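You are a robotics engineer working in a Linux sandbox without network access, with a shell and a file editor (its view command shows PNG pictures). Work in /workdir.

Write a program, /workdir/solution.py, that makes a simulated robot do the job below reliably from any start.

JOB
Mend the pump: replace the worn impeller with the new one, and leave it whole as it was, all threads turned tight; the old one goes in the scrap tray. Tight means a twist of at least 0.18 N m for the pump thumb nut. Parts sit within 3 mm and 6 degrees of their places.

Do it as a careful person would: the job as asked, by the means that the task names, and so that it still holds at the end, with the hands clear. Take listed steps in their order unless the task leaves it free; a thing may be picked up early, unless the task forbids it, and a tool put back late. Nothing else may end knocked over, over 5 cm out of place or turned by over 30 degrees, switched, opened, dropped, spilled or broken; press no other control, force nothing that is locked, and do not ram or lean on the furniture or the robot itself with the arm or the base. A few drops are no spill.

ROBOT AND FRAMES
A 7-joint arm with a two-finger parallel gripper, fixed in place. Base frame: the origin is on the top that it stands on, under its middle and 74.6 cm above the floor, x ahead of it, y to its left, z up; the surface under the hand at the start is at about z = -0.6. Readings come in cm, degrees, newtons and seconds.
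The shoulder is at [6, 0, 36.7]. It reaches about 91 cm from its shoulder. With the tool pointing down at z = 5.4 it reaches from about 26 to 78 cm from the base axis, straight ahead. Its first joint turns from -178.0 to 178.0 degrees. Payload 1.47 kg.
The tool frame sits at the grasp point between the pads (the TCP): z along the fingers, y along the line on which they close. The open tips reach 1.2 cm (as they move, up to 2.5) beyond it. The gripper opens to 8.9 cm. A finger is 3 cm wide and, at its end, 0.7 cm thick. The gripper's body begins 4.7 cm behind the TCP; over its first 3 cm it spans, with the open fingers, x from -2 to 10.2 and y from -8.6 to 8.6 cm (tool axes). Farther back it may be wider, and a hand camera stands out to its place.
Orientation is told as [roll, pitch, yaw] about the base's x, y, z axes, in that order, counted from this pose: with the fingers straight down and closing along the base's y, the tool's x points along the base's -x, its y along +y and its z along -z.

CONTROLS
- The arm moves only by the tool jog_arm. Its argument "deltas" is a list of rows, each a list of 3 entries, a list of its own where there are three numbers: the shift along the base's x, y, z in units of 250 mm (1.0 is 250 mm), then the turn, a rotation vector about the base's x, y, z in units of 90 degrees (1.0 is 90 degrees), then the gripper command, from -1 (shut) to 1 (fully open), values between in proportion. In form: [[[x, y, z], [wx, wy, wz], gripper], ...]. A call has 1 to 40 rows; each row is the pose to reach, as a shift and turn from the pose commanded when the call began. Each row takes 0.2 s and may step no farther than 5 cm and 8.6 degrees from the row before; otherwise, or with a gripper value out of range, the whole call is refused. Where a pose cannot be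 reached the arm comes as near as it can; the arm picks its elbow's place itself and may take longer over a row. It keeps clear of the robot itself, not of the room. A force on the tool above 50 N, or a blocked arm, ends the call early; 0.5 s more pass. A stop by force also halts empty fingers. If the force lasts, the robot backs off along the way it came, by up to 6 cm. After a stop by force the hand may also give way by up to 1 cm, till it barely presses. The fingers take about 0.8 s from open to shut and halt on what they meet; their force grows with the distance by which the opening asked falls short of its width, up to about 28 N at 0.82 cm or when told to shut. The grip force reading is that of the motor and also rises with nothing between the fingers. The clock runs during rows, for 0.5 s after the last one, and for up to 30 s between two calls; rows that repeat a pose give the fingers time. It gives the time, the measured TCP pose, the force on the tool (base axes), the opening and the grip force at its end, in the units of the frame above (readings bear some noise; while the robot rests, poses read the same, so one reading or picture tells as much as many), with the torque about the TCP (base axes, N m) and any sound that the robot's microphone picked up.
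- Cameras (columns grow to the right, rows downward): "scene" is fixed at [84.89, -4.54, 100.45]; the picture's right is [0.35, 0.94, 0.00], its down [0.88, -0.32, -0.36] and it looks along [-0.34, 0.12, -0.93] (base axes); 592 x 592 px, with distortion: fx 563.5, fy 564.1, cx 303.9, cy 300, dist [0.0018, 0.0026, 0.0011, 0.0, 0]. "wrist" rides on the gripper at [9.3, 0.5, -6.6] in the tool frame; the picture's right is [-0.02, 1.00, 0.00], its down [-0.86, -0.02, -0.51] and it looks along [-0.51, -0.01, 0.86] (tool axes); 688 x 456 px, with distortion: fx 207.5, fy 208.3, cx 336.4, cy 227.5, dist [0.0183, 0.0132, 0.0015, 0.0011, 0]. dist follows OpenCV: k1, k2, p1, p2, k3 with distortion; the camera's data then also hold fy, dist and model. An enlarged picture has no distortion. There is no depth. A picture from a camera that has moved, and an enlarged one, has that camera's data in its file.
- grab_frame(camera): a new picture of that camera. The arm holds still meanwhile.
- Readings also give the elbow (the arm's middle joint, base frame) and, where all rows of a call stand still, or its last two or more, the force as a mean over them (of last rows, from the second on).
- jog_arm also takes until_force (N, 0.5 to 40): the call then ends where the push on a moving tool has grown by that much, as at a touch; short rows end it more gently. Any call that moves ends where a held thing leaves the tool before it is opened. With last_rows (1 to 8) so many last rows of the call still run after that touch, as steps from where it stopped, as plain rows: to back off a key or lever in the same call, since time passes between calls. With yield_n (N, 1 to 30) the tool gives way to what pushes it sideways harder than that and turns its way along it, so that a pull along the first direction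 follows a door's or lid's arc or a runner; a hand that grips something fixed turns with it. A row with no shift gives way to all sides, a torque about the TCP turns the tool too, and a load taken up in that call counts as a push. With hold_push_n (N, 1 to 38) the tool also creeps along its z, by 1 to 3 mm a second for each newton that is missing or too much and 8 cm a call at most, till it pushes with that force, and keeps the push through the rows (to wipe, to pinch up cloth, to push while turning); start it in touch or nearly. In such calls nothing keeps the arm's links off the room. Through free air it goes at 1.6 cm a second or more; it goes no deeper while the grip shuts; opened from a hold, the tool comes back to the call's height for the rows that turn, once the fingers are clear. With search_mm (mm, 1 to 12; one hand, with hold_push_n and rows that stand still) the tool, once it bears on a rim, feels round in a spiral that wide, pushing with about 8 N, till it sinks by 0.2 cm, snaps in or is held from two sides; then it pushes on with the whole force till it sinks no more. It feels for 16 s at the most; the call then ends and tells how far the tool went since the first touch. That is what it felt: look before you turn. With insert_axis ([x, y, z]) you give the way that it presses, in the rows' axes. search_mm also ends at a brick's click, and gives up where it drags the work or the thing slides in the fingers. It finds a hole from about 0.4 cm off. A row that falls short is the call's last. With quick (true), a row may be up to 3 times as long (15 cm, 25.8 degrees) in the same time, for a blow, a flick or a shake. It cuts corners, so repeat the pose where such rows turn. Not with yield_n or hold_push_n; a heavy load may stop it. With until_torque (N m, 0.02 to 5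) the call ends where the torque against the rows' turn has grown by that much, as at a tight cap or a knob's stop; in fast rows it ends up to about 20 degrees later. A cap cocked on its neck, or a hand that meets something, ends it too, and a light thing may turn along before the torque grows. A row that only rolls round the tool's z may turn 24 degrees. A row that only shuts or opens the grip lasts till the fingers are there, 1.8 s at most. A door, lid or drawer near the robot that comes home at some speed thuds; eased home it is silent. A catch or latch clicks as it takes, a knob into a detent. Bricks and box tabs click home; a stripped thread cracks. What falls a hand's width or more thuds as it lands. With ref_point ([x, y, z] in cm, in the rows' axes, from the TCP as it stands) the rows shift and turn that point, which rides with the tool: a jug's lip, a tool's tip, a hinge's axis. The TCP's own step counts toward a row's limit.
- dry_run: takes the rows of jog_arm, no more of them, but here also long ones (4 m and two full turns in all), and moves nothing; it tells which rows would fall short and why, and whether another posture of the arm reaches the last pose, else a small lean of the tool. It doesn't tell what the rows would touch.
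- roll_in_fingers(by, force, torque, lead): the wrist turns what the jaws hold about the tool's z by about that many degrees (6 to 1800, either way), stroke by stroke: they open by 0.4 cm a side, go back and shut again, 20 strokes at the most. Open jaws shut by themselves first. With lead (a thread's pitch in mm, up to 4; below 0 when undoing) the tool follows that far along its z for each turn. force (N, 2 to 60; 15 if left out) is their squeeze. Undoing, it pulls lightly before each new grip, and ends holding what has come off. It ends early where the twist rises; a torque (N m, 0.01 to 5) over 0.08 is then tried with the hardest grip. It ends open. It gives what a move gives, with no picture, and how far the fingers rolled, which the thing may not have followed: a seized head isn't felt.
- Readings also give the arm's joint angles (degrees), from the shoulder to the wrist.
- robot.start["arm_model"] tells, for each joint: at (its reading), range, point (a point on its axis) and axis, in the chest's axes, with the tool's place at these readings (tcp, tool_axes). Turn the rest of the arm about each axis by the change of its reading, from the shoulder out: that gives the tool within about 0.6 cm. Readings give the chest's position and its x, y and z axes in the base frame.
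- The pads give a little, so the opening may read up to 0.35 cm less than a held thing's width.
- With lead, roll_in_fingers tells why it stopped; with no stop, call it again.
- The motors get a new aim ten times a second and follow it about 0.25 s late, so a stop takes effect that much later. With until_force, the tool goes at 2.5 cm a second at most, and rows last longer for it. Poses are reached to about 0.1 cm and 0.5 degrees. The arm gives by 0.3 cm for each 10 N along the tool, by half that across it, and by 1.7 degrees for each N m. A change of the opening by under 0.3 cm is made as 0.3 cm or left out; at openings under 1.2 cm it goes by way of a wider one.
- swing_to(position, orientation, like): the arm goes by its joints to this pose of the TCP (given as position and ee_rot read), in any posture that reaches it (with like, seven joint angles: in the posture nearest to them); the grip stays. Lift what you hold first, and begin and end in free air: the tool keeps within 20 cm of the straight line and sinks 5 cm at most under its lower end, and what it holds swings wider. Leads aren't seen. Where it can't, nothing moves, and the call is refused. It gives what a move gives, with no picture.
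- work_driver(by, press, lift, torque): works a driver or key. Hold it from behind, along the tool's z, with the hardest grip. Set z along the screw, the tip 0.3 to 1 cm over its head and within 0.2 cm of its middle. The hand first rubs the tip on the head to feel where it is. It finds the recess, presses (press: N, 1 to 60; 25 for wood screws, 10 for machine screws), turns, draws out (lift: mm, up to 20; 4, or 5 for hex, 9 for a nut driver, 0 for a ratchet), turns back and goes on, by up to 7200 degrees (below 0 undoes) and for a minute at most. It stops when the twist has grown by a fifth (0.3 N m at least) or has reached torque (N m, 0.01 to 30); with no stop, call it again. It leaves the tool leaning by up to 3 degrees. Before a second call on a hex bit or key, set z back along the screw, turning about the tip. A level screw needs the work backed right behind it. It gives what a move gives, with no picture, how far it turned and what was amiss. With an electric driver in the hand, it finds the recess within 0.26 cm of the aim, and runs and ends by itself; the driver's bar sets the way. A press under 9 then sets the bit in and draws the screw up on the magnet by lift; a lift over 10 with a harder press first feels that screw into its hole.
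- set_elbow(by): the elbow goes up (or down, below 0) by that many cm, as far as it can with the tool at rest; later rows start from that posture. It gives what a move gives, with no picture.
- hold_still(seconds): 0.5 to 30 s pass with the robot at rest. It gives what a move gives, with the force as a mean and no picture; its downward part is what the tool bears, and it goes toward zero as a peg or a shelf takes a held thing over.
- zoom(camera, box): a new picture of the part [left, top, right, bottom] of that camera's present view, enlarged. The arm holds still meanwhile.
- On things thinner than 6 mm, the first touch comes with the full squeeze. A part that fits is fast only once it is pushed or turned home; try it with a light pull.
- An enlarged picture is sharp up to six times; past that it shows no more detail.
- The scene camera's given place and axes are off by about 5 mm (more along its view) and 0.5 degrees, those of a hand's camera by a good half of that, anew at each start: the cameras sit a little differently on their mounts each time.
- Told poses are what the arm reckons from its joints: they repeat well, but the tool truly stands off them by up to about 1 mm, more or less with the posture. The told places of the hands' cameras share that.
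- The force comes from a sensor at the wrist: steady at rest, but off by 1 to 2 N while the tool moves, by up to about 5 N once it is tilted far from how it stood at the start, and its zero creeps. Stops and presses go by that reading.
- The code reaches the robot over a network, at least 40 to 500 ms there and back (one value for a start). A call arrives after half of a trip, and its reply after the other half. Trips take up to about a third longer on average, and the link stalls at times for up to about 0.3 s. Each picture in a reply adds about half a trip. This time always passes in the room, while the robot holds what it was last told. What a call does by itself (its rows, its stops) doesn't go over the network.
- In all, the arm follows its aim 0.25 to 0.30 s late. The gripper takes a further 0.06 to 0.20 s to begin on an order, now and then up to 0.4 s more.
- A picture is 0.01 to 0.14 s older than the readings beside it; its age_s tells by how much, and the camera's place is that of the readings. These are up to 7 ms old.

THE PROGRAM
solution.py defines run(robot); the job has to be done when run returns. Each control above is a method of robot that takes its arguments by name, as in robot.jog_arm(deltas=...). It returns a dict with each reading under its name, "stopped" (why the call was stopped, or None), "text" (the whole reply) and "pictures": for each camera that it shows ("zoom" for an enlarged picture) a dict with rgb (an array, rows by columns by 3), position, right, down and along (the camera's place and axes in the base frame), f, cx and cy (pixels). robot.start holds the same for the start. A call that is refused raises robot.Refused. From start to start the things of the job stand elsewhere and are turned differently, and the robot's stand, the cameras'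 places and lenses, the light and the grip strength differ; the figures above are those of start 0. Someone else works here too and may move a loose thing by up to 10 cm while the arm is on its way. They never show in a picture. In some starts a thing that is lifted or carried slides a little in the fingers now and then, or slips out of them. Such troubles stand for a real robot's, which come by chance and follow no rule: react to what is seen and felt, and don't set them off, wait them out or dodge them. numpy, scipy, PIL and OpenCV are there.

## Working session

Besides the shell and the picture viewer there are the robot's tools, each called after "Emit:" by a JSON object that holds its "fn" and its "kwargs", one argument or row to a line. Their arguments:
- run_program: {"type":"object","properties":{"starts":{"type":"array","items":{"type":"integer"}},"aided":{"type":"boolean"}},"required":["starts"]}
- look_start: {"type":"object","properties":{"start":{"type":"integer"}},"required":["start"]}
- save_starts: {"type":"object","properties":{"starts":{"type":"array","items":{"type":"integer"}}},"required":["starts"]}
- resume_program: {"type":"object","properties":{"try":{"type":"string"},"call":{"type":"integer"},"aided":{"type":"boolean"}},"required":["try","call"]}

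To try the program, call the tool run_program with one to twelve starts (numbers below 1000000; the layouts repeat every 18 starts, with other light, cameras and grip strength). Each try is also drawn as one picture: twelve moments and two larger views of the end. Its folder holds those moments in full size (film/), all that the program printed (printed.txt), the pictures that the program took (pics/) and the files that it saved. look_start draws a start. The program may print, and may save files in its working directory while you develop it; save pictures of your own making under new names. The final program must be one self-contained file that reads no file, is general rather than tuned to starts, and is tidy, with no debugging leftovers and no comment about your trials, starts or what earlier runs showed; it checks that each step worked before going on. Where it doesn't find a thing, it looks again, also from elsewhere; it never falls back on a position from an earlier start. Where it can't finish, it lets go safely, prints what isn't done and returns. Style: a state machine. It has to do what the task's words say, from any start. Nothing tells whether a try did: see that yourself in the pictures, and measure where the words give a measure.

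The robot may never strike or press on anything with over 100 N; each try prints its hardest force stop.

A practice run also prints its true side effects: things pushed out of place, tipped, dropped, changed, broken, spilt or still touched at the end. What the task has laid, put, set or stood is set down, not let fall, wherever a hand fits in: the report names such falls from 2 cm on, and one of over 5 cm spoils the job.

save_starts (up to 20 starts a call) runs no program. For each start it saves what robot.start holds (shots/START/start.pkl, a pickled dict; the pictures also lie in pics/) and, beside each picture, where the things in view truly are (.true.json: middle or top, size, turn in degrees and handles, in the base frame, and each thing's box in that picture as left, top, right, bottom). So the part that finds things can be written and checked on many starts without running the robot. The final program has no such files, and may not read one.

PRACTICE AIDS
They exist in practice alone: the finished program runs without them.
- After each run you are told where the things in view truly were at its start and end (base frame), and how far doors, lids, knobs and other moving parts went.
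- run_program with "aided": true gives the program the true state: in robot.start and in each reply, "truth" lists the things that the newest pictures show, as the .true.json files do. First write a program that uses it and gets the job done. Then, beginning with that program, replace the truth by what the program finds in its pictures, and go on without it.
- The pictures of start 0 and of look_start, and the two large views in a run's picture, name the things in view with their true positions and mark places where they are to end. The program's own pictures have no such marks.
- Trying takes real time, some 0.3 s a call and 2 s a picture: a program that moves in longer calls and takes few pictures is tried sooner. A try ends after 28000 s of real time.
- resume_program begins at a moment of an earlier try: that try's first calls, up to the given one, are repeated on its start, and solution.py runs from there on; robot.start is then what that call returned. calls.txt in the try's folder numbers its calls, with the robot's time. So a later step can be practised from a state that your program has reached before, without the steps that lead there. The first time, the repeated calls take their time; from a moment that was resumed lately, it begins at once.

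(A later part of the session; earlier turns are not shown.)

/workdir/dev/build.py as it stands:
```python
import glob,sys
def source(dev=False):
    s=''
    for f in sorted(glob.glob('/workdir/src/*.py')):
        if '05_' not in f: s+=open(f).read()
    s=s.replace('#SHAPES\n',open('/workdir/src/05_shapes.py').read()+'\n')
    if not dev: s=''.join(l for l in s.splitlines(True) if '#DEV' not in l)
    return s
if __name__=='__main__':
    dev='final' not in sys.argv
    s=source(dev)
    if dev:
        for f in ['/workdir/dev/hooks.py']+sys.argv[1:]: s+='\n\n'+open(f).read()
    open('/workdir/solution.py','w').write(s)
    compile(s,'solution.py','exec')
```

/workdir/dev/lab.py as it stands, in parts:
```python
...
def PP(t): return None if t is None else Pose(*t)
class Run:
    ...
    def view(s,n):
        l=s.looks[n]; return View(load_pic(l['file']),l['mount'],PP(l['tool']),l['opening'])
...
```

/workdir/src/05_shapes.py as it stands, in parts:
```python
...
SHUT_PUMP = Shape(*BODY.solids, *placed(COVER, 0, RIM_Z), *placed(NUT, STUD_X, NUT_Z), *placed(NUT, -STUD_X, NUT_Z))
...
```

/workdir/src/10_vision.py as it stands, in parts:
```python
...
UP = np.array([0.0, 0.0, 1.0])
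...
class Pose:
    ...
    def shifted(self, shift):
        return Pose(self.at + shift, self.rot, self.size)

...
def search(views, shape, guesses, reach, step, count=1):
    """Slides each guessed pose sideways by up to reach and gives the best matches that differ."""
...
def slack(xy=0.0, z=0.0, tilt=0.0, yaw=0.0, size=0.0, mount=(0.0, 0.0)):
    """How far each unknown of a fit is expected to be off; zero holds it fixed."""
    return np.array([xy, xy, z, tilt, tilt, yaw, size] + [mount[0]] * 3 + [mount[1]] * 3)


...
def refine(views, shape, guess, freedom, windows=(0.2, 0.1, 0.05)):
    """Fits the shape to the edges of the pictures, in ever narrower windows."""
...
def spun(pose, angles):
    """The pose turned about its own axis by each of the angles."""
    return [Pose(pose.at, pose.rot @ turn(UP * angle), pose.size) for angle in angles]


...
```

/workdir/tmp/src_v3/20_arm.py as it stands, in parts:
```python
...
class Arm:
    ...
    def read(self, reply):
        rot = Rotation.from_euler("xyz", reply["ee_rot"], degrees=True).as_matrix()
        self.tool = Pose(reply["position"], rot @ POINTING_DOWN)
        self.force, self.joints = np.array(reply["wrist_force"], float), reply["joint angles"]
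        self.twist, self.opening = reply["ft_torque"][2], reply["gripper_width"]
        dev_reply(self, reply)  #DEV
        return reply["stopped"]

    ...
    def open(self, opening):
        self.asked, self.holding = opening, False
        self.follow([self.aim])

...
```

```bash
cd /workdir && cat src/20_arm.py src/25_bench.py
```

```text
# ---------------------------------------------------------------- arm

POINTING_DOWN = np.diag([-1.0, 1.0, -1.0])
SHOULDER = np.array([6.0, 0.0, 36.7])
STAND = Shape(Slab(13.7, 22.0, 0.0, 10.2))
PALM = Slab(6.1, 8.6, -12.0, -4.7, at=(4.1, 0))
WIDE_OPEN = 8.9
FINGER_HALF_WIDTH = 1.5
PLAY = 0.8                      # by how much the open fingers are wider than the thing between them
STANDOFF = 6.0                  # from how far the tool goes at a thing along its own axis
GIVE, SIDE_GIVE = 0.035, 0.025  # cm for each N on the tool
# Balls that cover the hand behind the fingers: middle in the tool frame, and radius.
HAND = np.array([[9.3, 0, -7.5, 2.7], [5, 0, -7.3, 2.6], *([0, y, -7.3, 2.6] for y in (-6, -2, 2, 6)),
                 [0, -2.5, -12, 4], [0, 2.5, -12, 4], [0, 0, -18, 4.5], [0, 0, -24.7, 5.5]])


class Trouble(Exception):
    """A step did not work out."""


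class OutOfReach(Trouble):
    """The arm's joints do not allow a move."""


class Slipped(Trouble):
    """The held part has left the fingers."""


def tip_length(opening):
    """How far the fingertips, which swing on links, reach beyond the TCP."""
    return np.sqrt(5.5 ** 2 - (opening / 2 - 0.9) ** 2) - 3.004


def finger_room(width, play=PLAY):
    """Points, in the tool frame, that fill the room the fingers need to take a thing so wide."""
    x, side, back, share = np.meshgrid(np.linspace(-FINGER_HALF_WIDTH, FINGER_HALF_WIDTH, 9), (-1, 1),
                                       (0, 0.4, 0.8, 1.3, 2, 3, 4, 5), (0, 0.5, 1))
    y = side * (width / 2 + 0.15 + share * (play / 2 + 0.55 + 0.1 * back ** 2))
    return np.stack([x, y, tip_length(width) - back], axis=-1).reshape(-1, 3)


def bearing(point):
    return azimuth(point - SHOULDER)


def stance(at, yaw, lean=0.0):
    """A tool pose that points down but for a lean about the line on which the fingers close."""
    return Pose(at, turn(UP * yaw) @ turn([0, lean, 0]) @ POINTING_DOWN)


def rolled(at, angle=0.0):
    """The upright tool pose with the last joint at this angle from the middle of its range."""
    return stance(at, bearing(at) + 180 + angle)


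def roll(tool):
    return wrap(azimuth(tool.rot[:, 1]) + 90 - bearing(tool.at))


def leaning(tool):
    return tool.tilt < 173


def raised(tool, z):
    return Pose(at_height(tool.at, z), tool.rot)


def backed(tool, distance=STANDOFF):
    return tool.shifted(-distance * tool.rot[:, 2])


def wrist(tool):
    along, outward = tool.rot[:, 2], heading(bearing(tool.at))
    return tool.at - 24.7 * along - 7.6 * unit(outward - along * (outward @ along))


def hand_balls(tool):
    return np.array([*tool.world(HAND[:, :3]), wrist(tool)]), np.array([*HAND[:, 3], 6.5])


def reachable(tool):
    return 15.5 < np.linalg.norm(wrist(tool) - SHOULDER) < 63.5 and abs(roll(tool)) < 155


def within_reach(point):
    """The nearest point over which the upright tool can roll freely."""
    return at_height(SHOULDER + np.clip(apart(point, SHOULDER), 27, 66) * heading(bearing(point)), point[2])


def upright(tool):
    """The pose from which the tool leans into this one."""
    return stance(within_reach(tool.at), azimuth(tool.rot[:, 1]) - 90)


def crossing(start, end):
    """The corners of a way that leans only on the spot, as leaning while rolling winds the wrist up."""
    return [start, *(upright(tool) for tool in (start, end) if leaning(tool)), end]


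def turn_between(start, end):
    return Rotation.from_matrix(end @ start.T).as_rotvec(degrees=True)


def line(start, end, pace, turning=7.0):
    """The poses, one for each row, of a straight move that keeps the last joint within its range."""
    spin = bearing(end.at) + roll(end) - bearing(start.at) - roll(start)
    tip = turn_between(start.rot, turn(-UP * spin) @ end.rot)
    rows = max(np.linalg.norm(end.at - start.at) / pace, np.linalg.norm([spin, *tip]) / turning, 1)
    return [Pose(start.at + t * (end.at - start.at), turn(UP * t * spin) @ turn(t * tip) @ start.rot)
            for t in np.linspace(0, 1, int(np.ceil(rows - 1e-6)) + 1)[1:]]


def path(corners, *paces):
    return [pose for start, end in zip(corners, corners[1:]) for pose in line(start, end, *paces)]


class Arm:
    """Moves, grips and feels. tool is the measured pose, aim the one that the robot was told."""

    def __init__(self, robot):
        self.robot = robot
        self.read(robot.start)
        self.aim, self.asked, self.idle, self.holding = self.tool, self.opening, self.force, False

    def read(self, reply):
        rot = Rotation.from_euler("xyz", reply["ee_rot"], degrees=True).as_matrix()
        self.tool = Pose(reply["position"], rot @ POINTING_DOWN)
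        self.force, self.joints = np.array(reply["wrist_force"], float), reply["joint angles"]
        self.twist, self.opening = reply["ft_torque"][2], reply["gripper_width"]
        dev_reply(self, reply)  #DEV
        return reply["stopped"]

    @property
    def load(self):
        """The force on the tool, less what the sensor last read in free air."""
        return self.force - self.idle

    @property
    def contortion(self):
        """How much of the last joint's range the posture has used up, with the tool upright."""
        return abs(self.joints[6] + roll(self.tool))

    def rows(self, poses):
        rows, last = [], np.zeros(3)
        for pose in poses:
            vector = turn_between(self.aim.rot, pose.rot)
            if np.linalg.norm(vector - last) > 180:
                vector *= 1 - 360 / np.linalg.norm(vector)
            last = vector
            rows.append([((pose.at - self.aim.at) / 25).tolist(), (vector / 90).tolist(),
                         float(min(2 * self.asked / WIDE_OPEN - 1, 1))])
        return rows

    def send(self, poses, **stops):
        reply = self.robot.jog_arm(deltas=self.rows(poses), **stops)
        stopped, short = self.read(reply), "out of reach" in reply["text"]
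        self.aim = self.tool if stopped or short else poses[-1]
        if short and not stopped and np.linalg.norm(self.tool.at - poses[-1].at) > 0.3:
            raise OutOfReach("the arm does not reach that far")
        return stopped

    def follow(self, poses, **stops):
        """Runs through the poses. Gives the reason if the robot stopped on the way."""
        opening, stopped = self.opening, None
        while poses and not stopped:
            stopped, poses = self.send(poses[:40], **stops), poses[40:]
        if self.holding and self.opening < opening - 0.3:
            self.send([self.aim] * 4)
        if self.holding and self.opening < 0.5:
            self.holding = False
            raise Slipped("it slipped out of the fingers")
        return stopped

    def arrive(self, poses, **stops):
        """Runs through the poses, which lie in free air, and checks that the last one is reached."""
        stopped = self.follow(poses, **stops)
        error = self.tool.at - poses[-1].at
        if stopped or np.linalg.norm(error) > 1.0:
            self.aim = self.tool
            raise Trouble(f"the arm did not get to {poses[-1].at.round(1)}")
        self.aim = Pose(self.aim.at + error / 2, turn(turn_between(self.aim.rot, self.tool.rot) / 2) @ self.aim.rot)
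        self.idle = self.force

    def move(self, *goals):
        """Goes by way of the goals, with a short rest at each."""
        self.arrive(path([self.aim, *np.repeat(goals, 2)], 2.0 if self.holding else 3.5))

    def creep(self, *goals):
        """Goes by way of the goals, slowly enough to stop at a touch."""
        self.arrive(path([self.aim, *goals], 1.5), until_force=5)

    def settle(self, goal):
        """Goes to the goal as exactly as the play of the joints allows."""
        for _ in range(3):
            self.move(goal)
            if apart(self.tool.world(UP * 3), goal.world(UP * 3)) < 0.07:
                return

    def rise(self, z):
        if self.tool.at[2] < z - 0.5:
            self.move(raised(self.aim, z))

    def route(self, goal, z):
        """The corners of the way up to the height z and across to over the goal."""
        corners = crossing(*(raised(tool, max(tool.at[2], z)) for tool in (self.aim, goal)))
        return corners if self.aim.at[2] < z - 0.5 else corners[1:]

    def travel(self, goal, z):
        """Goes up to the height z and across, and feels its way down to the goal."""
        self.move(*self.route(goal, z))
        if goal.at[2] < z - 0.5 and self.feel(goal.at[2]):
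            raise Trouble("something is in the hand's way")

    def can_travel(self, goal, z):
        """Asks the robot whether it gets to the goal, from above and at last along the tool."""
        poses = path([self.aim, *self.route(backed(goal), z), backed(goal), goal], 10, 25)
        return "fall short" not in self.robot.dry_run(deltas=self.rows(poses))["text"]

    def tool_at(self, joints):
        """The tool's pose with the joints at these angles."""
        model = self.robot.start["arm_model"]
        tool = Pose(model["tcp"], np.transpose(model["tool_axes"]))
        for point, axis, angle in reversed([*zip(model["point"], model["axis"], joints - model["at"])]):
            rot = turn(angle * np.array(axis))
            tool = Pose(point + rot @ (tool.at - point), rot @ tool.rot)
        return tool.shifted(self.robot.start["chest position"])

    def swing_to(self, tool, joints):
        angles = Rotation.from_matrix(tool.rot @ POINTING_DOWN).as_euler("xyz", degrees=True)
        stopped = self.read(self.robot.swing_to(position=tool.at.tolist(), orientation=angles.tolist(),
                                                like=joints.tolist()))
        self.aim = self.tool if stopped else tool

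    def swing(self, at):
        """Goes by the joints, in stages if need be, to a posture with the elbow up and the wrist unwound."""
        posture = np.array([bearing(at), -10, 0, 120, 0, 70, 0])
        try:
            self.swing_to(rolled(at), posture)
        except self.robot.Refused:
            for joints in np.linspace(self.joints, posture, 11)[1:]:
                tool = self.tool_at(joints)
                self.swing_to(raised(tool, max(tool.at[2], at[2])), joints)

    def give_way(self):
        """The sideways shift that takes the side load off the tool."""
        return SIDE_GIVE * at_height(self.load, 0)

    def strain(self, rise, force, stride=0.35):
        """Goes up or down in small steps, giving way to the side. Tells whether the force held it back."""
        sign, start = np.sign(rise), self.tool.at[2]
        for _ in range(25):
            missing = force + sign * self.load[2]
            if missing <= 0:
                return True
            if sign * (self.tool.at[2] - start) >= abs(rise):
                return False
            step = UP * sign * min(max(GIVE * missing + 0.05, 0.1), stride) + self.give_way()
            self.follow([self.aim.shifted(step / 2), self.aim.shifted(step)])
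        raise Trouble("the arm does not follow")

    def feel(self, z, force=3.0, pace=0.5, way=UP):
        """Goes along the way to the height z. Tells whether something held the tool back with the force."""
        sign, bearing_on, start = np.sign(z - self.tool.at[2]), False, self.aim

        def on_way(height):
            return start.shifted(way * (height - start.at[2]) / way[2])

        while sign * (z - self.tool.at[2]) > 0:
            if not bearing_on:
                stopped = self.follow(line(start, on_way(z), pace), until_force=5)
                self.aim = on_way(self.aim.at[2])
                if not stopped and -sign * self.load[2] < 2:
                    break
            if self.strain(sign * 0.25, force):
                return True
            bearing_on, start = -sign * self.load[2] > 2, self.aim
        return False

    def ease(self):
        """Takes the load off the tool."""
        self.follow(line(self.aim, Pose(self.tool.at, self.aim.rot), 0.4))

    def spin(self, angle, lead=0.0, turning=22.5, **stops):
        """Rolls the tool by the angle, anticlockwise from above, and rises by lead for each turn."""
        start = self.aim.shifted(self.give_way())
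        angles = np.linspace(0, angle, int(np.ceil(abs(angle) / turning)) + 1)
        return self.follow([Pose(start.at + UP * lead * a / 360, turn(-a * start.rot[:, 2]) @ start.rot)
                            for a in angles], **stops)

    def open(self, opening):
        self.asked, self.holding = opening, False
        self.follow([self.aim])

    def grip(self, width, leeway=0.35):
        """Shuts the fingers on something that has to be about so wide."""
        self.open(0.0)
        self.holding = self.opening > 1 and abs(self.opening - width) < leeway
        if not self.holding:
            raise Trouble("the fingers did not get hold of it")

    def release(self):
        if not self.asked:
            self.open(self.opening + PLAY + 0.15)


# ---------------------------------------------------------------- parts and bench

ON_PUMP, IN_HAND, LOOSE, LOST, IN_TRAY = "on the pump", "in the hand", "lying loose", "not located", "in the tray"
SCREWED, PRESSED, LAID = "screwed", "pressed", "laid"
LEANS = np.arange(-30, 56, 5)  # at which the hand stays clear of the table
LOW_THINGS = 3.0               # the height of what may lie anywhere on the table
SHIFTED = 12                   # how far from a place a thing is looked for in one go

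# A place where the fingers can take a part: its width, its lower and upper end, and how far off the axis it is.
Waist = namedtuple("Waist", "width low high x", defaults=[0.0])


class Part:
    """A part of the pump, its seat there, and where it is now."""

    name = shape = fixing = seat_height = None
    waists = ()      # the usual one first
    tip = None       # how high over its foot the fingertips are in the usual grip
    sides = (90,)    # the tilts with which it can lie on its side
    steady = None    # the tilt from which it settles back on its foot
    symmetry = None  # the turn after which it looks the same; None if it is round
    grips = 15       # the turn from one usual grip to the next
    righting = 200   # the drawback of each further move that it takes to stand it up

    def __init__(self, x=0.0, place=ON_PUMP):
        self.seat, self.place, self.pose = Pose([x, 0, self.seat_height]), place, None
        self.width = self.waists[0].width
        self.askew = min(4.0, np.degrees(0.2 / self.shape.radius))  # the tilt with which it may be put in
        self.leaving = place == ON_PUMP  # it has yet to come off the pump
        self.fast = False                # it has been fitted and checked
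        self.doubtful = False            # it may not be the right way up
        self.proud = 0.0                 # how far it was last seen to stand above its seat
        self.easy_strokes = 0            # for a nut, the strokes that are known to run free

    @property
    def core(self):
        """What of its shape looks the same however it is spun."""
        return self.shape

    @property
    def hull(self):
        """The room that it takes up."""
        return self.shape

    @property
    def middle(self):
        return self.pose.world(self.shape.middle)

    def freedom(self, **others):
        return slack(yaw=4 if self.symmetry else 0, **others)

    def guesses(self, pose):
        """The pose and, where that would show, the same spun a little."""
        return spun(pose, np.arange(-21, 22, 1.5)) if self.symmetry else [pose]

    def usual_grasps(self):
        at = self.pose.world(UP * self.tip) + UP * tip_length(self.width * self.pose.size)
        return [stance(at, self.pose.yaw + turned) for turned in range(0, 360, self.grips)]

    def landings(self, hold, opening):
        """For each of the LEANS, the drawback of setting the part down when it is held so."""
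        ups = np.array([np.sin(np.radians(LEANS)), 0 * LEANS, -np.cos(np.radians(LEANS))])
        fingertip = tip_length(opening) * ups[2] - FINGER_HALF_WIDTH * abs(ups[0])
        drops = np.maximum((hold.world(self.shape.corners) @ ups).min(axis=0) - fingertip, 0)
        off = abs(np.degrees(np.arccos(np.clip(hold.rot[:, 2] @ ups, -1, 1))) - [[0], self.sides[:1], [180]])
        moves = np.where(off < [[self.steady], [15], [15]], [[0], [1], [2]], 3)
        return (off + self.righting * moves).min(axis=0) + 20 * drops + 25 * drops ** 2 + 0.3 * abs(LEANS)


class Nut(Part):
    name, shape, fixing, seat_height = "thumb nut", NUT, SCREWED, NUT_Z
    waists, tip, steady = [Waist(2.62, 0.48, 1.73)], 0.6, 17


class Cover(Part):
    name, shape, core, fixing, seat_height = "cover", COVER, ROUND_COVER, LAID, RIM_Z
    waists = [Waist(5.56, 0.4, 3.33), Waist(2.78, 3.33, 6.03), *(Waist(2.12, 0.0, 0.4, x) for x in (6.0, -6.0))]
    tip, sides, steady = 1.1, (118, 139), 60
    symmetry = grips = 180


class Strainer(Part):
    name, shape, fixing, seat_height = "strainer", STRAINER, LAID, STRAINER_Z
    waists, tip, sides, steady = [Waist(4.45, 0.29, 3.07), Waist(7.6, 0.0, 0.29)], 1.1, (120,), 50


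class Cap(Part):
    name, shape, fixing, seat_height = "shaft cap", CAP, PRESSED, CAP_Z
    waists, tip, steady = [Waist(1.93, 0.0, 1.45)], 0.3, 27


class Impeller(Part):
    core, hull, fixing, seat_height = ROUND_IMPELLER, SWEPT_IMPELLER, PRESSED, IMPELLER_Z
    waists, tip, sides, steady = [Waist(1.75, 0.93, 2.11), Waist(5.8, 0.0, 0.27)], 1.12, (148,), 70


class WornImpeller(Impeller):
    name, shape, righting = "worn impeller", ROUND_IMPELLER, 0


class NewImpeller(Impeller):
    name, shape, symmetry = "new impeller", IMPELLER, 60


class Bench:
    """Knows what stands where, and what room that leaves for the hand and the part being worked on."""

    def __init__(self, parts, pump, tray, table):
        self.parts, self.pump, self.tray, self.table = parts, pump, tray, table
        self.bad_spots = []

    @property
    def floor(self):
        return self.pump.at[2]

    def pump_shape(self, kind="shape"):
        fitted = [placed(getattr(part, kind), part.seat.at[0], part.seat_height + part.proud / self.pump.size)
                  for part in self.parts if part.place == ON_PUMP]
        return Shape(*BODY.solids, *itertools.chain(*fitted))

    def gap_from(self, part):
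        """A function that tells how far points are from all known things but the part."""
        things = [(self.pump_shape("hull"), self.pump), (TRAY, self.tray), (STAND, Pose(np.zeros(3)))]
        things += [(other.hull, other.pose) for other in self.parts
                   if other is not part and other.place in (LOOSE, IN_TRAY)]
        return lambda points: np.min([shape.gap(pose.local(points)) for shape, pose in things], axis=0)

    def risks(self, part, tools):
        """For each tool pose, the drawback of having the hand there; infinite where it does not fit."""
        balls, radii = (np.array(column) for column in zip(*map(hand_balls, tools)))
        gap = self.gap_from(part)
        gaps = np.minimum(np.minimum(gap(balls), gap(balls + 3 * UP)), balls[..., 2] - self.floor)
        clearances = (gaps - radii).min(axis=1)
        doubts = np.maximum(radii + 1 - self.table.headroom(balls), 0).sum(axis=1)
        return [abs(roll(tool)) / 40 + 8 * max(2.2 - clearance, 0) + 2 * doubt
                if clearance > 0.3 and reachable(tool) else np.inf
                for tool, clearance, doubt in zip(tools, clearances, doubts)]

    def low_way(self, part, hold, start, goal):
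        """Tool poses that take the held part to over the goal, as low as what stands in between allows."""
        ends = [raised(tool, self.floor) for tool in (start, goal)]
        tools, gap = [ends[0], *path(crossing(*ends), 1.5)], self.gap_from(part)
        points = np.concatenate([HAND[:, :3], hold.world(part.hull.corners[::2]), finger_room(part.width)[::5]])
        radii, rungs = np.pad(HAND[:, 3], (0, len(points) - len(HAND))), np.arange(0, 28, 0.25)
        needs = []
        for tool in tools:
            swept = tool.world(points) + rungs[:, None, None] * UP
            gaps = np.minimum(gap(swept), swept[..., 2] - self.floor - LOW_THINGS) - radii
            needs.append(rungs[(gaps < 1.5).any(axis=1)].max() + 0.25)
        ranks = np.arange(len(tools))
        heights = (needs - 1.5 * np.maximum(abs(ranks - ranks[:, None]) - 1, 0)).max(axis=1)
        return [tool.shifted(UP * height) for tool, height in zip(tools, heights)]

    def free_spots(self, part, elbow_room):
        """The best few places for the part on the bare table: roomy, handy and far from its edge."""
        spots, gap = level_grid(self.pump.at, 36, 1.0).reshape(-1, 3), self.gap_from(part)
        limits = [self.table.room(spots) + 1, gap(spots + 0.3 * UP), *(apart(spots, bad) - 3 for bad in self.bad_spots)]
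        room = np.min(limits, axis=0) - part.shape.radius
        stretch, distance = abs(apart(spots, SHOULDER) - 46), apart(spots, self.pump.at)
        costs = apart(spots, part.middle) + 0.3 * stretch + 5 * np.maximum(elbow_room - room, 0)
        costs += 2 * np.maximum(10 - self.table.headroom(spots), 0) + 1.5 * np.maximum(33 - self.table.inland(spots), 0)
        costs[(room < 2.5) | (stretch > 18) | (distance < 16)] = np.inf
        best = []
        while len(best) < 3 and np.isfinite(costs).any():
            best.append(spots[costs.argmin()])
            costs[apart(spots, best[-1]) < 10] = np.inf
        return best

    def set_downs(self, part, hold, opening, spots):
        """The ways, as drawback and tool pose, to set the held part down on one of the spots."""
        drawbacks, options = part.landings(hold, opening), []
        for (rank, at), choice in itertools.product(enumerate(spots), np.argsort(drawbacks)[:9]):
            tools = [stance(at, yaw, LEANS[choice]) for yaw in range(0, 360, 15)]
            tools = [tool.shifted(part.shape.resting(at, tool.carry(hold).rot, hold.size).at - tool.world(hold.at))
                     for tool in tools]
            risks = np.array(self.risks(part, tools))
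            if drawbacks[choice] > part.righting > 0:
                # It will have to be turned further, so the hand needs room to lean both ways.
                across = 90 * (abs(hold.rot[1, 2]) > 0.7)
                for lean in LEANS[[0, -1]]:
                    risks += self.risks(part, [stance(at + 3 * UP, yaw + across, lean) for yaw in range(0, 360, 15)])
            options += [(drawbacks[choice] + 4 * rank + risk, tool) for risk, tool in zip(risks, tools)]
        return options

    def grasps(self, part, play=PLAY):
        """The ways, as drawback, tool pose and width, to pick the part up however it lies."""
        pose, gap, options = part.pose, self.gap_from(part), []

        def has_room(grasp, span):
            fingers, body = finger_room(span, play), grasp.local(pose.world(part.shape.corners))
            points = grasp.world(fingers)
            way_in = np.concatenate([backed(grasp).world(fingers[::4]) + UP * z for z in (0, 3)])
            return (min(part.hull.gap(pose.local(points)).min(), PALM.gap(*body.T).min()) > 0.05
                    and gap(points).min() > play / 4 - 0.1 and gap(way_in).min() > 0.3)

        turns = itertools.product(range(0, 360, 15), (-30, -20, -10, 0, 10, 20, 35, 45, 55))
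        tools = [backed(stance(part.middle, azimuth(pose.rot[:, 2]) + turned, lean), 2.2) for turned, lean in turns]
        for tool, risk in zip(tools, self.risks(part, tools)):
            for waist in part.waists if risk < np.inf else ():
                for drawback, grasp, span in sorted(self.bites(part, tool, waist), key=lambda bite: bite[0]):
                    if has_room(grasp, span):
                        options.append((drawback + risk, grasp, span))
                        break
        return options

    def bites(self, part, tool, waist):
        """The tool slid in the plane of its pads so that they cover enough of the waist, with drawback and width."""
        pose, (width, low, high, offset) = part.pose, waist
        skew = np.degrees(np.arcsin(min(abs(tool.rot[:, 1] @ pose.rot[:, 2]), 1.0)))
        if skew > 25 and part.shape.radius > FINGER_HALF_WIDTH:
            return
        if skew > 45:
            low, high = 0.0, part.shape.height
        span = heading(skew) @ [width, high - low, 0] * pose.size
        points, tip = pose.world(np.linspace([offset, 0, low], [offset, 0, high], 7)), tip_length(span)
        drawback = 1.5 * min(skew, 90 - skew) + 0.3 * (180 - tool.tilt) + 10 * (width != part.width) + 5 * abs(offset)
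        for aside, depth in itertools.product(np.linspace(-1.35, 1.35, 19), (-0.2, 0.0, 0.2, 0.4, 0.65, 0.9)):
            grasp = Pose(points.mean(axis=0) + tool.rot @ [aside, 0, depth - tip], tool.rot)
            x, _, z = grasp.local(points).T
            cover = np.clip(np.minimum(tip - z, FINGER_HALF_WIDTH - abs(x)), 0, 0.5).mean()
            lowest = grasp.world(UP * tip)[2] - FINGER_HALF_WIDTH * abs(tool.rot[2, 0])
            if cover > 0.06 and lowest > self.floor + 0.1:
                landing = part.landings(grasp.relative(pose), span).min()
                yield drawback + 1.5 / cover ** 2 + 3 * abs(aside) + landing, grasp, span

    def tiles(self, point):
        """Places on the table from which to look for a thing that was last at the point, nearest first."""
        grid = level_grid(at_height(point, self.floor), 60, 1.5 * SHIFTED).reshape(-1, 3)
        grid = grid[(apart(grid, self.pump.at) < 50) & (apart(grid, SHOULDER) < 85) & (grid[:, 0] > 10)]
        return sorted(grid, key=lambda tile: apart(tile, point) + 0.2 * apart(tile, self.pump.at))

    def in_tray(self, part):
        middle = self.tray.local(part.middle)
        return (abs(middle - TRAY.middle) < [*TRAY.solids[0].half - 2, 1.0]).all()

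    def mistaken(self, part, pose):
        """Whether a match for the part is really another part, or sunk in the pump or the table."""
        corners = pose.world(part.shape.corners)
        others = [(self.pump.carry(other.seat) if other.place == ON_PUMP else other.pose).world(other.shape.middle)
                  for other in self.parts if other.place != LOST and other.shape.radius > part.shape.radius - 0.5]
        return (any(np.linalg.norm(pose.world(part.shape.middle) - other) < 1.2 for other in others)
                or min(BODY.gap(self.pump.local(corners)).min(), corners[:, 2].min() - self.floor) < -0.38)
```

```bash
cd /workdir && cat dev/hooks.py dev/sum.sh dev/scores.py dev/ed.py; ls runs | tail -30
```

```text
import pickle, sys, os
np.set_printoptions(precision=2, suppress=True, linewidth=200)
DEV = SimpleNamespace(n=0, truth=None, time=0, pic=None)
def log(*a):
    with open('log.txt', 'a') as f: print(*[round(float(x), 3) if isinstance(x, (float, np.floating)) else x for x in a], file=f)
def dev_reply(arm, r):
    DEV.time = r['time']
    f = sys._getframe(2); names = []
    while f and len(names) < 2:
        if f.f_code.co_name not in ('send', 'follow'): names.append(f.f_code.co_name)
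        f = f.f_back
    extra = [l[:130] for l in r['text'].split('\n') if not any(l.startswith(k) for k in ('time', 'position', 'ee_rot', 'wrist_force:', 'ft_torque', 'gripper_width', 'grip_force', 'joint', 'elbow', 'chest', 'mean f'))]
    extra = [e.replace('the force on the tool changed by as much as was asked; the commanded pose now lies on the row', 'FORCE')[:110] for e in extra]
    log('   .', DEV.n, r['time'], '<'.join(names), r['position'], r['ee_rot'], 'F', r['wrist_force'], 'T', r['ft_torque'][2], 'w', r['gripper_width'], *extra, 'J', np.round(r['joint angles']).astype(int))
class Counted:
    def __init__(s, robot): s.r = robot; s.start = robot.start; s.Refused = robot.Refused
    def __getattr__(s, k):
        def call(**kw):
            DEV.n += 1
            return getattr(s.r, k)(**kw)
        return call
def dev_begin(job, state):
    job.robot = job.arm.robot = Counted(job.robot)
    return state
def dev_state(job, state):
    log('STATE', state.__name__, job.part and job.part.name, 'call', DEV.n, 't', DEV.time)
def P4(p): return None if p is None else (p.at, p.rot, p.size, p.score)
def dev_look(job, reply, view):
    DEV.truth = reply.get('truth'); view.n = DEV.n; view.truth = DEV.truth or []
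    with open('looks.pkl', 'ab') as f:
        pickle.dump(dict(n=DEV.n, mount=job.mount, tool=P4(view.tool), opening=view.opening, truth=DEV.truth, pump=P4(job.bench.pump), tray=P4(job.bench.tray), part=job.part.name, index=job.parts.index(job.part), hold=P4(job.hold) if job.arm.holding else None, places=[p.place for p in job.parts], poses=[P4(p.pose) for p in job.parts]), f)
TRUE = {'pump': 'drain pump', 'tray': 'scrap tray', 'thumb': 'thumb nut', 'cover': 'pump cover', 'strainer': 'strainer', 'shaft': 'shaft cap', 'worn': 'worn impeller', 'new': 'new impeller'}
def dev_truth(views, name, at):
    t = [x for v in views for x in v.truth if TRUE[name.split()[0]] in x['name'] and 'centre' in x]
    t = min(t, key=lambda x: apart(x['centre'], at)) if t else None
    return ('TRUE', t['centre'], t.get('yaw'), t.get('tilt')) if t else ()
def dev_fit(job, tag, views, shape, pose, before):
    d = (pose.at - before.at) @ job.arm.tool.rot
    log('  FIT', views[-1].n, tag, 'score %.2f' % pose.score, pose.world(shape.middle) if shape else pose.at, 'yaw %.1f tilt %.1f' % (pose.yaw, pose.tilt), 'd(tool)', d, *dev_truth(views, tag, pose.at))
    with open('fits.pkl', 'ab') as f: pickle.dump(dict(n=views[-1].n, ns=[v.n for v in views], tag=tag, pose=P4(pose), before=P4(before)), f)
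def dev_examine(job, tag, views, point, reach, height, fits):
    log('  ' + tag.upper(), views[-1].n, point, ' '.join('%.2f/t%.0f%s%s' % (p.score, p.tilt, str(p.world(job.part.shape.middle).round(1)), 'x' * bool(job.bench.mistaken(job.part, p))) for p in sorted(fits, key=lambda p: -p.score)[:2]), *dev_truth(views, job.part.name, point))
    with open('fits.pkl', 'ab') as f: pickle.dump(dict(n=views[-1].n, ns=[v.n for v in views], tag=tag, point=point, reach=reach, height=height, fits=[P4(p) for p in fits], pose=P4(fits[0])), f)
def run(robot):
    import traceback, contextlib
    try:
        with open('out.txt', 'w') as f, contextlib.redirect_stdout(f): Job(robot).run()
        lines = open('out.txt').read().splitlines(); print(len(lines), 'lines;', lines[-1][:70] if lines else '')
    except Exception:
        log(traceback.format_exc()); print('CRASH', traceback.format_exc().splitlines()[-1])
#!/bin/bash
# sum.sh RUN : setbacks and gaps of each try
for d in /workdir/runs/$1_start*; do echo "== ${d##*_} $(grep -o -E '(thud|crack)[a-z]*' $d/log.txt | sort | uniq -c | tr -d '\n') $(grep -E "offer gap|push gap|press gap" $d/log.txt | awk '{printf "%s%.2f ", substr($1,1,2), $3}') tw $(grep twists $d/log.txt | sed -E 's/ *\]//' | awk '{printf "%s/%d ", $NF, NF-1}')"; grep -v "is mended" $d/out.txt | cut -c18-120 | uniq -c | sed 's/^ *//'; done
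import sys,glob,re,collections
d=collections.defaultdict(list)
for a in sys.argv[1:]:
    for f in glob.glob('/workdir/runs/%s_start*/log.txt'%a):
        for l in open(f):
            m=re.match(r'  FIT (\d+) (.*) score ([\d.]+)',l)
            if m and 'examined' not in l: d[m[2]].append((float(m[3]),f.split('/')[-2].replace('_start','/')+':'+m[1]))
for k,v in sorted(d.items()):
    v.sort(); print('%-22s n=%3d med %.2f  low'%(k,len(v),v[len(v)//2][0]),' '.join('%.2f(%s)'%x for x in v[:3]))
class F:
    def __init__(s,n): import glob; s.p=glob.glob('/workdir/src/%s*'%n)[0]; s.s=open(s.p).read()
    def rep(s,a,b):
        assert s.s.count(a)==1,(s.s.count(a),a); s.s=s.s.replace(a,b); s.save()
    def span(s,a,b,new):
        i=s.s.index(a); j=s.s.index(b,i+1); s.s=s.s[:i]+new+s.s[j:]; s.save()
    def save(s): open(s.p,'w').write(s.s)
018_start9
019_start10
020_start10
021_start10
022_start10
023_start3
024_start0
024_start10
024_start11
024_start13
024_start14
024_start16
024_start3
024_start4
024_start5
024_start7
024_start8
024_start9
025_start19
025_start20
025_start24
025_start30
025_start33
025_start35
025_start36
025_start39
025_start41
025_start43
025_start44
025_start49
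```

```bash
cd /workdir && sed -n 222,312p src/30_job.py
```

```text
        self.hold.at[1] = tool.local(self.part.pose.at)[1]

    def withdraw(self):
        """Backs the hand out and up, and sets it upright."""
        arm = self.arm
        with suppress(OutOfReach):
            if arm.tool.at[2] < self.ceiling - 1 and leaning(arm.aim):
                arm.move(backed(arm.aim))
            arm.rise(self.ceiling)
            arm.move(upright(arm.aim))
        self.unwind()

    def unwind(self):
        """Mends the arm's posture, high over the bench, if a lean has twisted it."""
        arm = self.arm
        if arm.contortion > (100 if arm.holding else 25) or leaning(arm.aim):
            with suppress(OutOfReach):
                arm.rise(self.bench.floor + SEARCH_HEIGHT)
            with suppress(self.robot.Refused):
                arm.swing(at_height((arm.tool.at + self.bench.pump.at) / 2, self.bench.floor + SEARCH_HEIGHT + 3))

    def carry(self, goal):
        """Takes the held part to over the goal, keeping it low so that it would not fall far."""
        self.arm.creep(*self.bench.low_way(self.part, self.hold, self.arm.aim, goal))

    def carry_to(self, spots):
        """Takes the held part to just over the easiest of the spots. Gives the tool pose that sets it down."""
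        option = self.easiest(self.bench.set_downs(self.part, self.hold, self.arm.opening, spots))
        if not option:
            raise Trouble("there is no place to set it down")
        log('SET DOWN', option[0], option[1].at, 'roll', roll(option[1]), 'lean', np.degrees(np.arcsin(option[1].rot[2, 0])), 'tilt', option[1].carry(self.hold).tilt)  #DEV
        self.carry(option[1])
        return option[1]

    def set_down(self, tool, place):
        """Lowers the held part till it bears, lets go and looks whether it stands."""
        part, arm = self.part, self.arm
        if arm.feel(tool.at[2] + 0.8) and arm.tool.at[2] > tool.at[2] + 1.2:
            # Either something lies there or the part has sunk in the fingers: allow for both.
            self.bench.bad_spots.append(tool.at)
            self.hold = arm.tool.relative(tool.carry(self.hold))
            raise Trouble("it bears too early")
        if not arm.feel(self.bench.floor, 2.0, pace=0.15):
            raise Trouble("nothing bears it")
        arm.ease()
        pose = arm.tool.carry(self.hold)
        foot = at_height(pose.world(part.shape.middle), tool.carry(self.hold).world(part.shape.corners)[:, 2].min())
        part.pose, part.place, part.leaving = Pose(foot, turn(UP * pose.yaw), pose.size), LOST, False
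        arm.release()
        self.withdraw()
        if not part.doubtful and self.sight_lying():
            part.place = place

    def on_thread(self):
        """Tries the held nut with a light pull."""
        arm, z = self.arm, self.arm.aim.at[2]
        held_back = arm.strain(0.45, 3.0, stride=0.07)
        if held_back:
            arm.follow([raised(arm.aim, z)])
        return held_back

    def regrip(self, angle):
        """Takes the nut anew at this roll. Gives the twist that the sensor read while the fingers were free."""
        arm = self.arm
        arm.release()
        arm.spin(angle - roll(arm.aim))
        arm.idle, twist = arm.force, arm.twist
        arm.grip(self.part.width * self.seat.size)
        return twist

    # ------------------------------------------------------------ states: getting to know the bench

    def survey(self):
        """Finds the pump, the tray, the new impeller and the bare table, with the arm out of the picture."""
        scene = View(self.robot.start["pictures"]["scene"])
        middle = scene.origin - scene.axes[2] * scene.origin[2] / scene.axes[2, 2]
        side = (-1) ** self.visits[self.survey, self.part]
        self.arm.rise(SWING_HEIGHT)
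        self.arm.swing(at_height(SHOULDER + 30 * heading(bearing(middle) + 75 * side), SWING_HEIGHT))
        views = [View(self.robot.grab_frame(camera="scene")["pictures"]["scene"])]
        covers = spot(views, ROUND_COVER, [Pose(middle + UP * RIM_Z)], 45, slack(xy=0.5, size=0.03), 4)
        pump = best_of(spot(views, SHUT_PUMP, spun(cover.shifted(-UP * RIM_Z * cover.size), range(0, 180, 4)), 1.0,
                            slack(xy=0.5, yaw=3, size=0.03))[0] for cover in covers)
        if pump.score < SEEN:
            raise Trouble("the pump is not to be seen")
        trays = spot(views, TRAY, spun(Pose(middle), range(0, 180, 8)), 50, slack(xy=0.5, yaw=4), 6)
        tray = max(trays, key=lambda pose: pose.score - apart(pose.at, pump.at) / 200)
        spare = spot(views, ROUND_IMPELLER, [Pose(middle + UP * BOARD_HEIGHT)], 45, slack(xy=0.5, tilt=5), 4)[0]
        log('survey', [(p.at, p.score) for p in (pump, tray, spare)])  #DEV
        table = TableMap(views[0], pump, [(pump.at, 16), (tray.at, 11), (spare.at, 11)])
        self.bench, self.spare.pose = Bench(self.parts, pump, tray, table), spare
```

```bash
cd /workdir && cat > tmp/cal1.py <<'E'
exec(open('/workdir/dev/lab.py').read())
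names=sys.argv[1:]
for name in names:
    r=Run(name); f=[f for f in r.fits if f['tag']=='pump' and len(f['ns'])==4][0]
    guess=PP(f['before']); vs=[r.view(n) for n in f['ns']]
    print(name,'guess',guess.at,'%.1f'%guess.yaw,'%.3f'%guess.size,'%.2f'%guess.score,'result',PP(f['pose']).at,'%.2f'%PP(f['pose']).score)
    guesses = [pose.shifted(UP * z) for pose in spun(guess, (-2, 0, 2)) for z in (-1.6, -0.8, 0, 0.8, 1.6)]
    for v in vs:
        out=[]
        for reach in (2.0,5.0):
            t=time.time()
            rough = search([v], SHUT_PUMP, guesses, reach, 0.1)[0]
            pose = refine([v], SHUT_PUMP, rough, slack(xy=0.5, z=1, tilt=0.5, yaw=3), (0.3, 0.2, 0.1, 0.05))
            out.append('reach %.0f rough %s %.2f fit %s %.2f (%.1fs)'%(reach,(rough.at-guess.at).round(2),rough.score,(pose.at-guess.at).round(2),pose.score,time.time()-t))
        print('   ',' | '.join(out))
E
python3 tmp/cal1.py 025_start19 025_start24 025_start36 024_start13
```

```text
025_start19 guess [47.704 20.242 -0.192] -0.1 1.011 0.72 result [47.704 20.242 -0.192] 0.00
    reach 2 rough [ 0.5 -0.1 -0.8] 0.57 fit [ 0.41 -0.06 -0.7 ] 0.84 (0.3s) | reach 5 rough [-0.15 -0.25  0.8 ] 0.24 fit [ 0.41 -0.06 -0.71] 0.84 (0.8s)
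    reach 2 rough [ 0.2 -0.1 -0.8] 0.55 fit [ 0.15 -0.07 -0.78] 0.87 (0.2s) | reach 5 rough [-0.25 -0.05 -1.6 ] 0.14 fit [ 0.15 -0.07 -0.78] 0.87 (0.8s)
    reach 2 rough [ 0.1 -0.3 -0.8] 0.59 fit [ 0.05 -0.3  -0.73] 0.85 (0.2s) | reach 5 rough [ 0.05 -0.35 -1.6 ] 0.27 fit [ 0.05 -0.3  -0.73] 0.85 (0.8s)
    reach 2 rough [ 0.3 -0.4 -0.8] 0.52 fit [ 0.32 -0.32 -0.78] 0.81 (0.2s) | reach 5 rough [ 0.05 -0.05 -1.6 ] 0.21 fit [ 0.13 -0.32 -1.78] 0.25 (0.8s)
025_start24 guess [37.618 19.062 -0.206] 119.8 1.016 0.80 result [37.618 19.062 -0.206] 0.00
    reach 2 rough [0.3 0.1 0. ] 0.58 fit [ 0.23  0.19 -0.24] 0.87 (0.2s) | reach 5 rough [ 0.05  0.05 -0.8 ] 0.29 fit [ 0.15  0.38 -0.71] 0.34 (0.8s)
    reach 2 rough [0.1 0.1 0. ] 0.51 fit [-0.07 -0.02 -0.17] 0.82 (0.2s) | reach 5 rough [-0.65  0.05 -1.6 ] 0.22 fit [-0.07 -0.02 -0.17] 0.82 (0.7s)
    reach 2 rough [ 0.1 -0.2  0. ] 0.55 fit [ 0.17 -0.33 -0.1 ] 0.85 (0.2s) | reach 5 rough [-0.05  0.15  1.6 ] 0.26 fit [ 0.17 -0.33 -0.1 ] 0.85 (0.8s)
    reach 2 rough [ 0.3 -0.2  0. ] 0.55 fit [ 0.4  -0.14 -0.17] 0.84 (0.2s) | reach 5 rough [ 0.95 -0.75 -1.6 ] 0.22 fit [ 0.41 -0.15 -0.17] 0.85 (0.8s)
025_start36 guess [44.654 11.302 -0.218] 112.2 1.018 0.79 result [44.654 11.302 -0.218] 0.00
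    reach 2 rough [-0.3 -0.6 -0.8] 0.54 fit [-0.14 -0.4  -0.9 ] 0.86 (0.2s) | reach 5 rough [-0.05 -0.25 -0.8 ] 0.34 fit [-0.14 -0.4  -0.9 ] 0.86 (0.7s)
    reach 2 rough [-0.9 -1.1 -0.8] 0.48 fit [-0.87 -0.82 -0.84] 0.89 (0.2s) | reach 5 rough [-0.35 -0.45 -0.8 ] 0.35 fit [-0.9  -0.84 -0.93] 0.38 (0.7s)
    reach 2 rough [-0.5 -1.7 -0.8] 0.44 fit [-0.42 -1.48 -0.89] 0.85 (0.2s) | reach 5 rough [-0.05 -1.15 -0.8 ] 0.39 fit [-0.42 -1.48 -0.89] 0.86 (0.7s)
    reach 2 rough [ 0.1 -1.3 -0.8] 0.46 fit [ 0.18 -1.11 -0.89] 0.86 (0.2s) | reach 5 rough [ 0.15 -1.45 -1.6 ] 0.26 fit [ 0.18 -1.11 -0.89] 0.85 (0.7s)
024_start13 guess [42.354 28.46   0.053] 153.6 0.998 0.73 result [42.354 28.46   0.053] 0.00
    reach 2 rough [ 2.  -0.4  0. ] 0.37 fit [ 1.94 -0.1  -0.56] 0.80 (0.2s) | reach 5 rough [ 1.85 -0.05 -0.8 ] 0.33 fit [ 1.94 -0.1  -0.56] 0.81 (0.7s)
    reach 2 rough [ 1.9  0.  -1.6] 0.19 fit [ 1.95  0.06 -1.42] 0.33 (0.2s) | reach 5 rough [ 2.15 -0.05 -1.6 ] 0.25 fit [ 1.97 -0.24 -0.96] 0.36 (0.7s)
    reach 2 rough [2.  1.1 0.8] 0.29 fit [1.92 0.67 0.3 ] 0.29 (0.2s) | reach 5 rough [2.05 0.05 0.  ] 0.36 fit [ 2.33  0.21 -0.56] 0.74 (0.7s)
    reach 2 rough [2.  0.5 0. ] 0.29 fit [ 1.93  0.24 -0.54] 0.76 (0.2s) | reach 5 rough [ 1.85  0.05 -0.8 ] 0.24 fit [ 1.93  0.24 -0.54] 0.75 (0.7s)
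```

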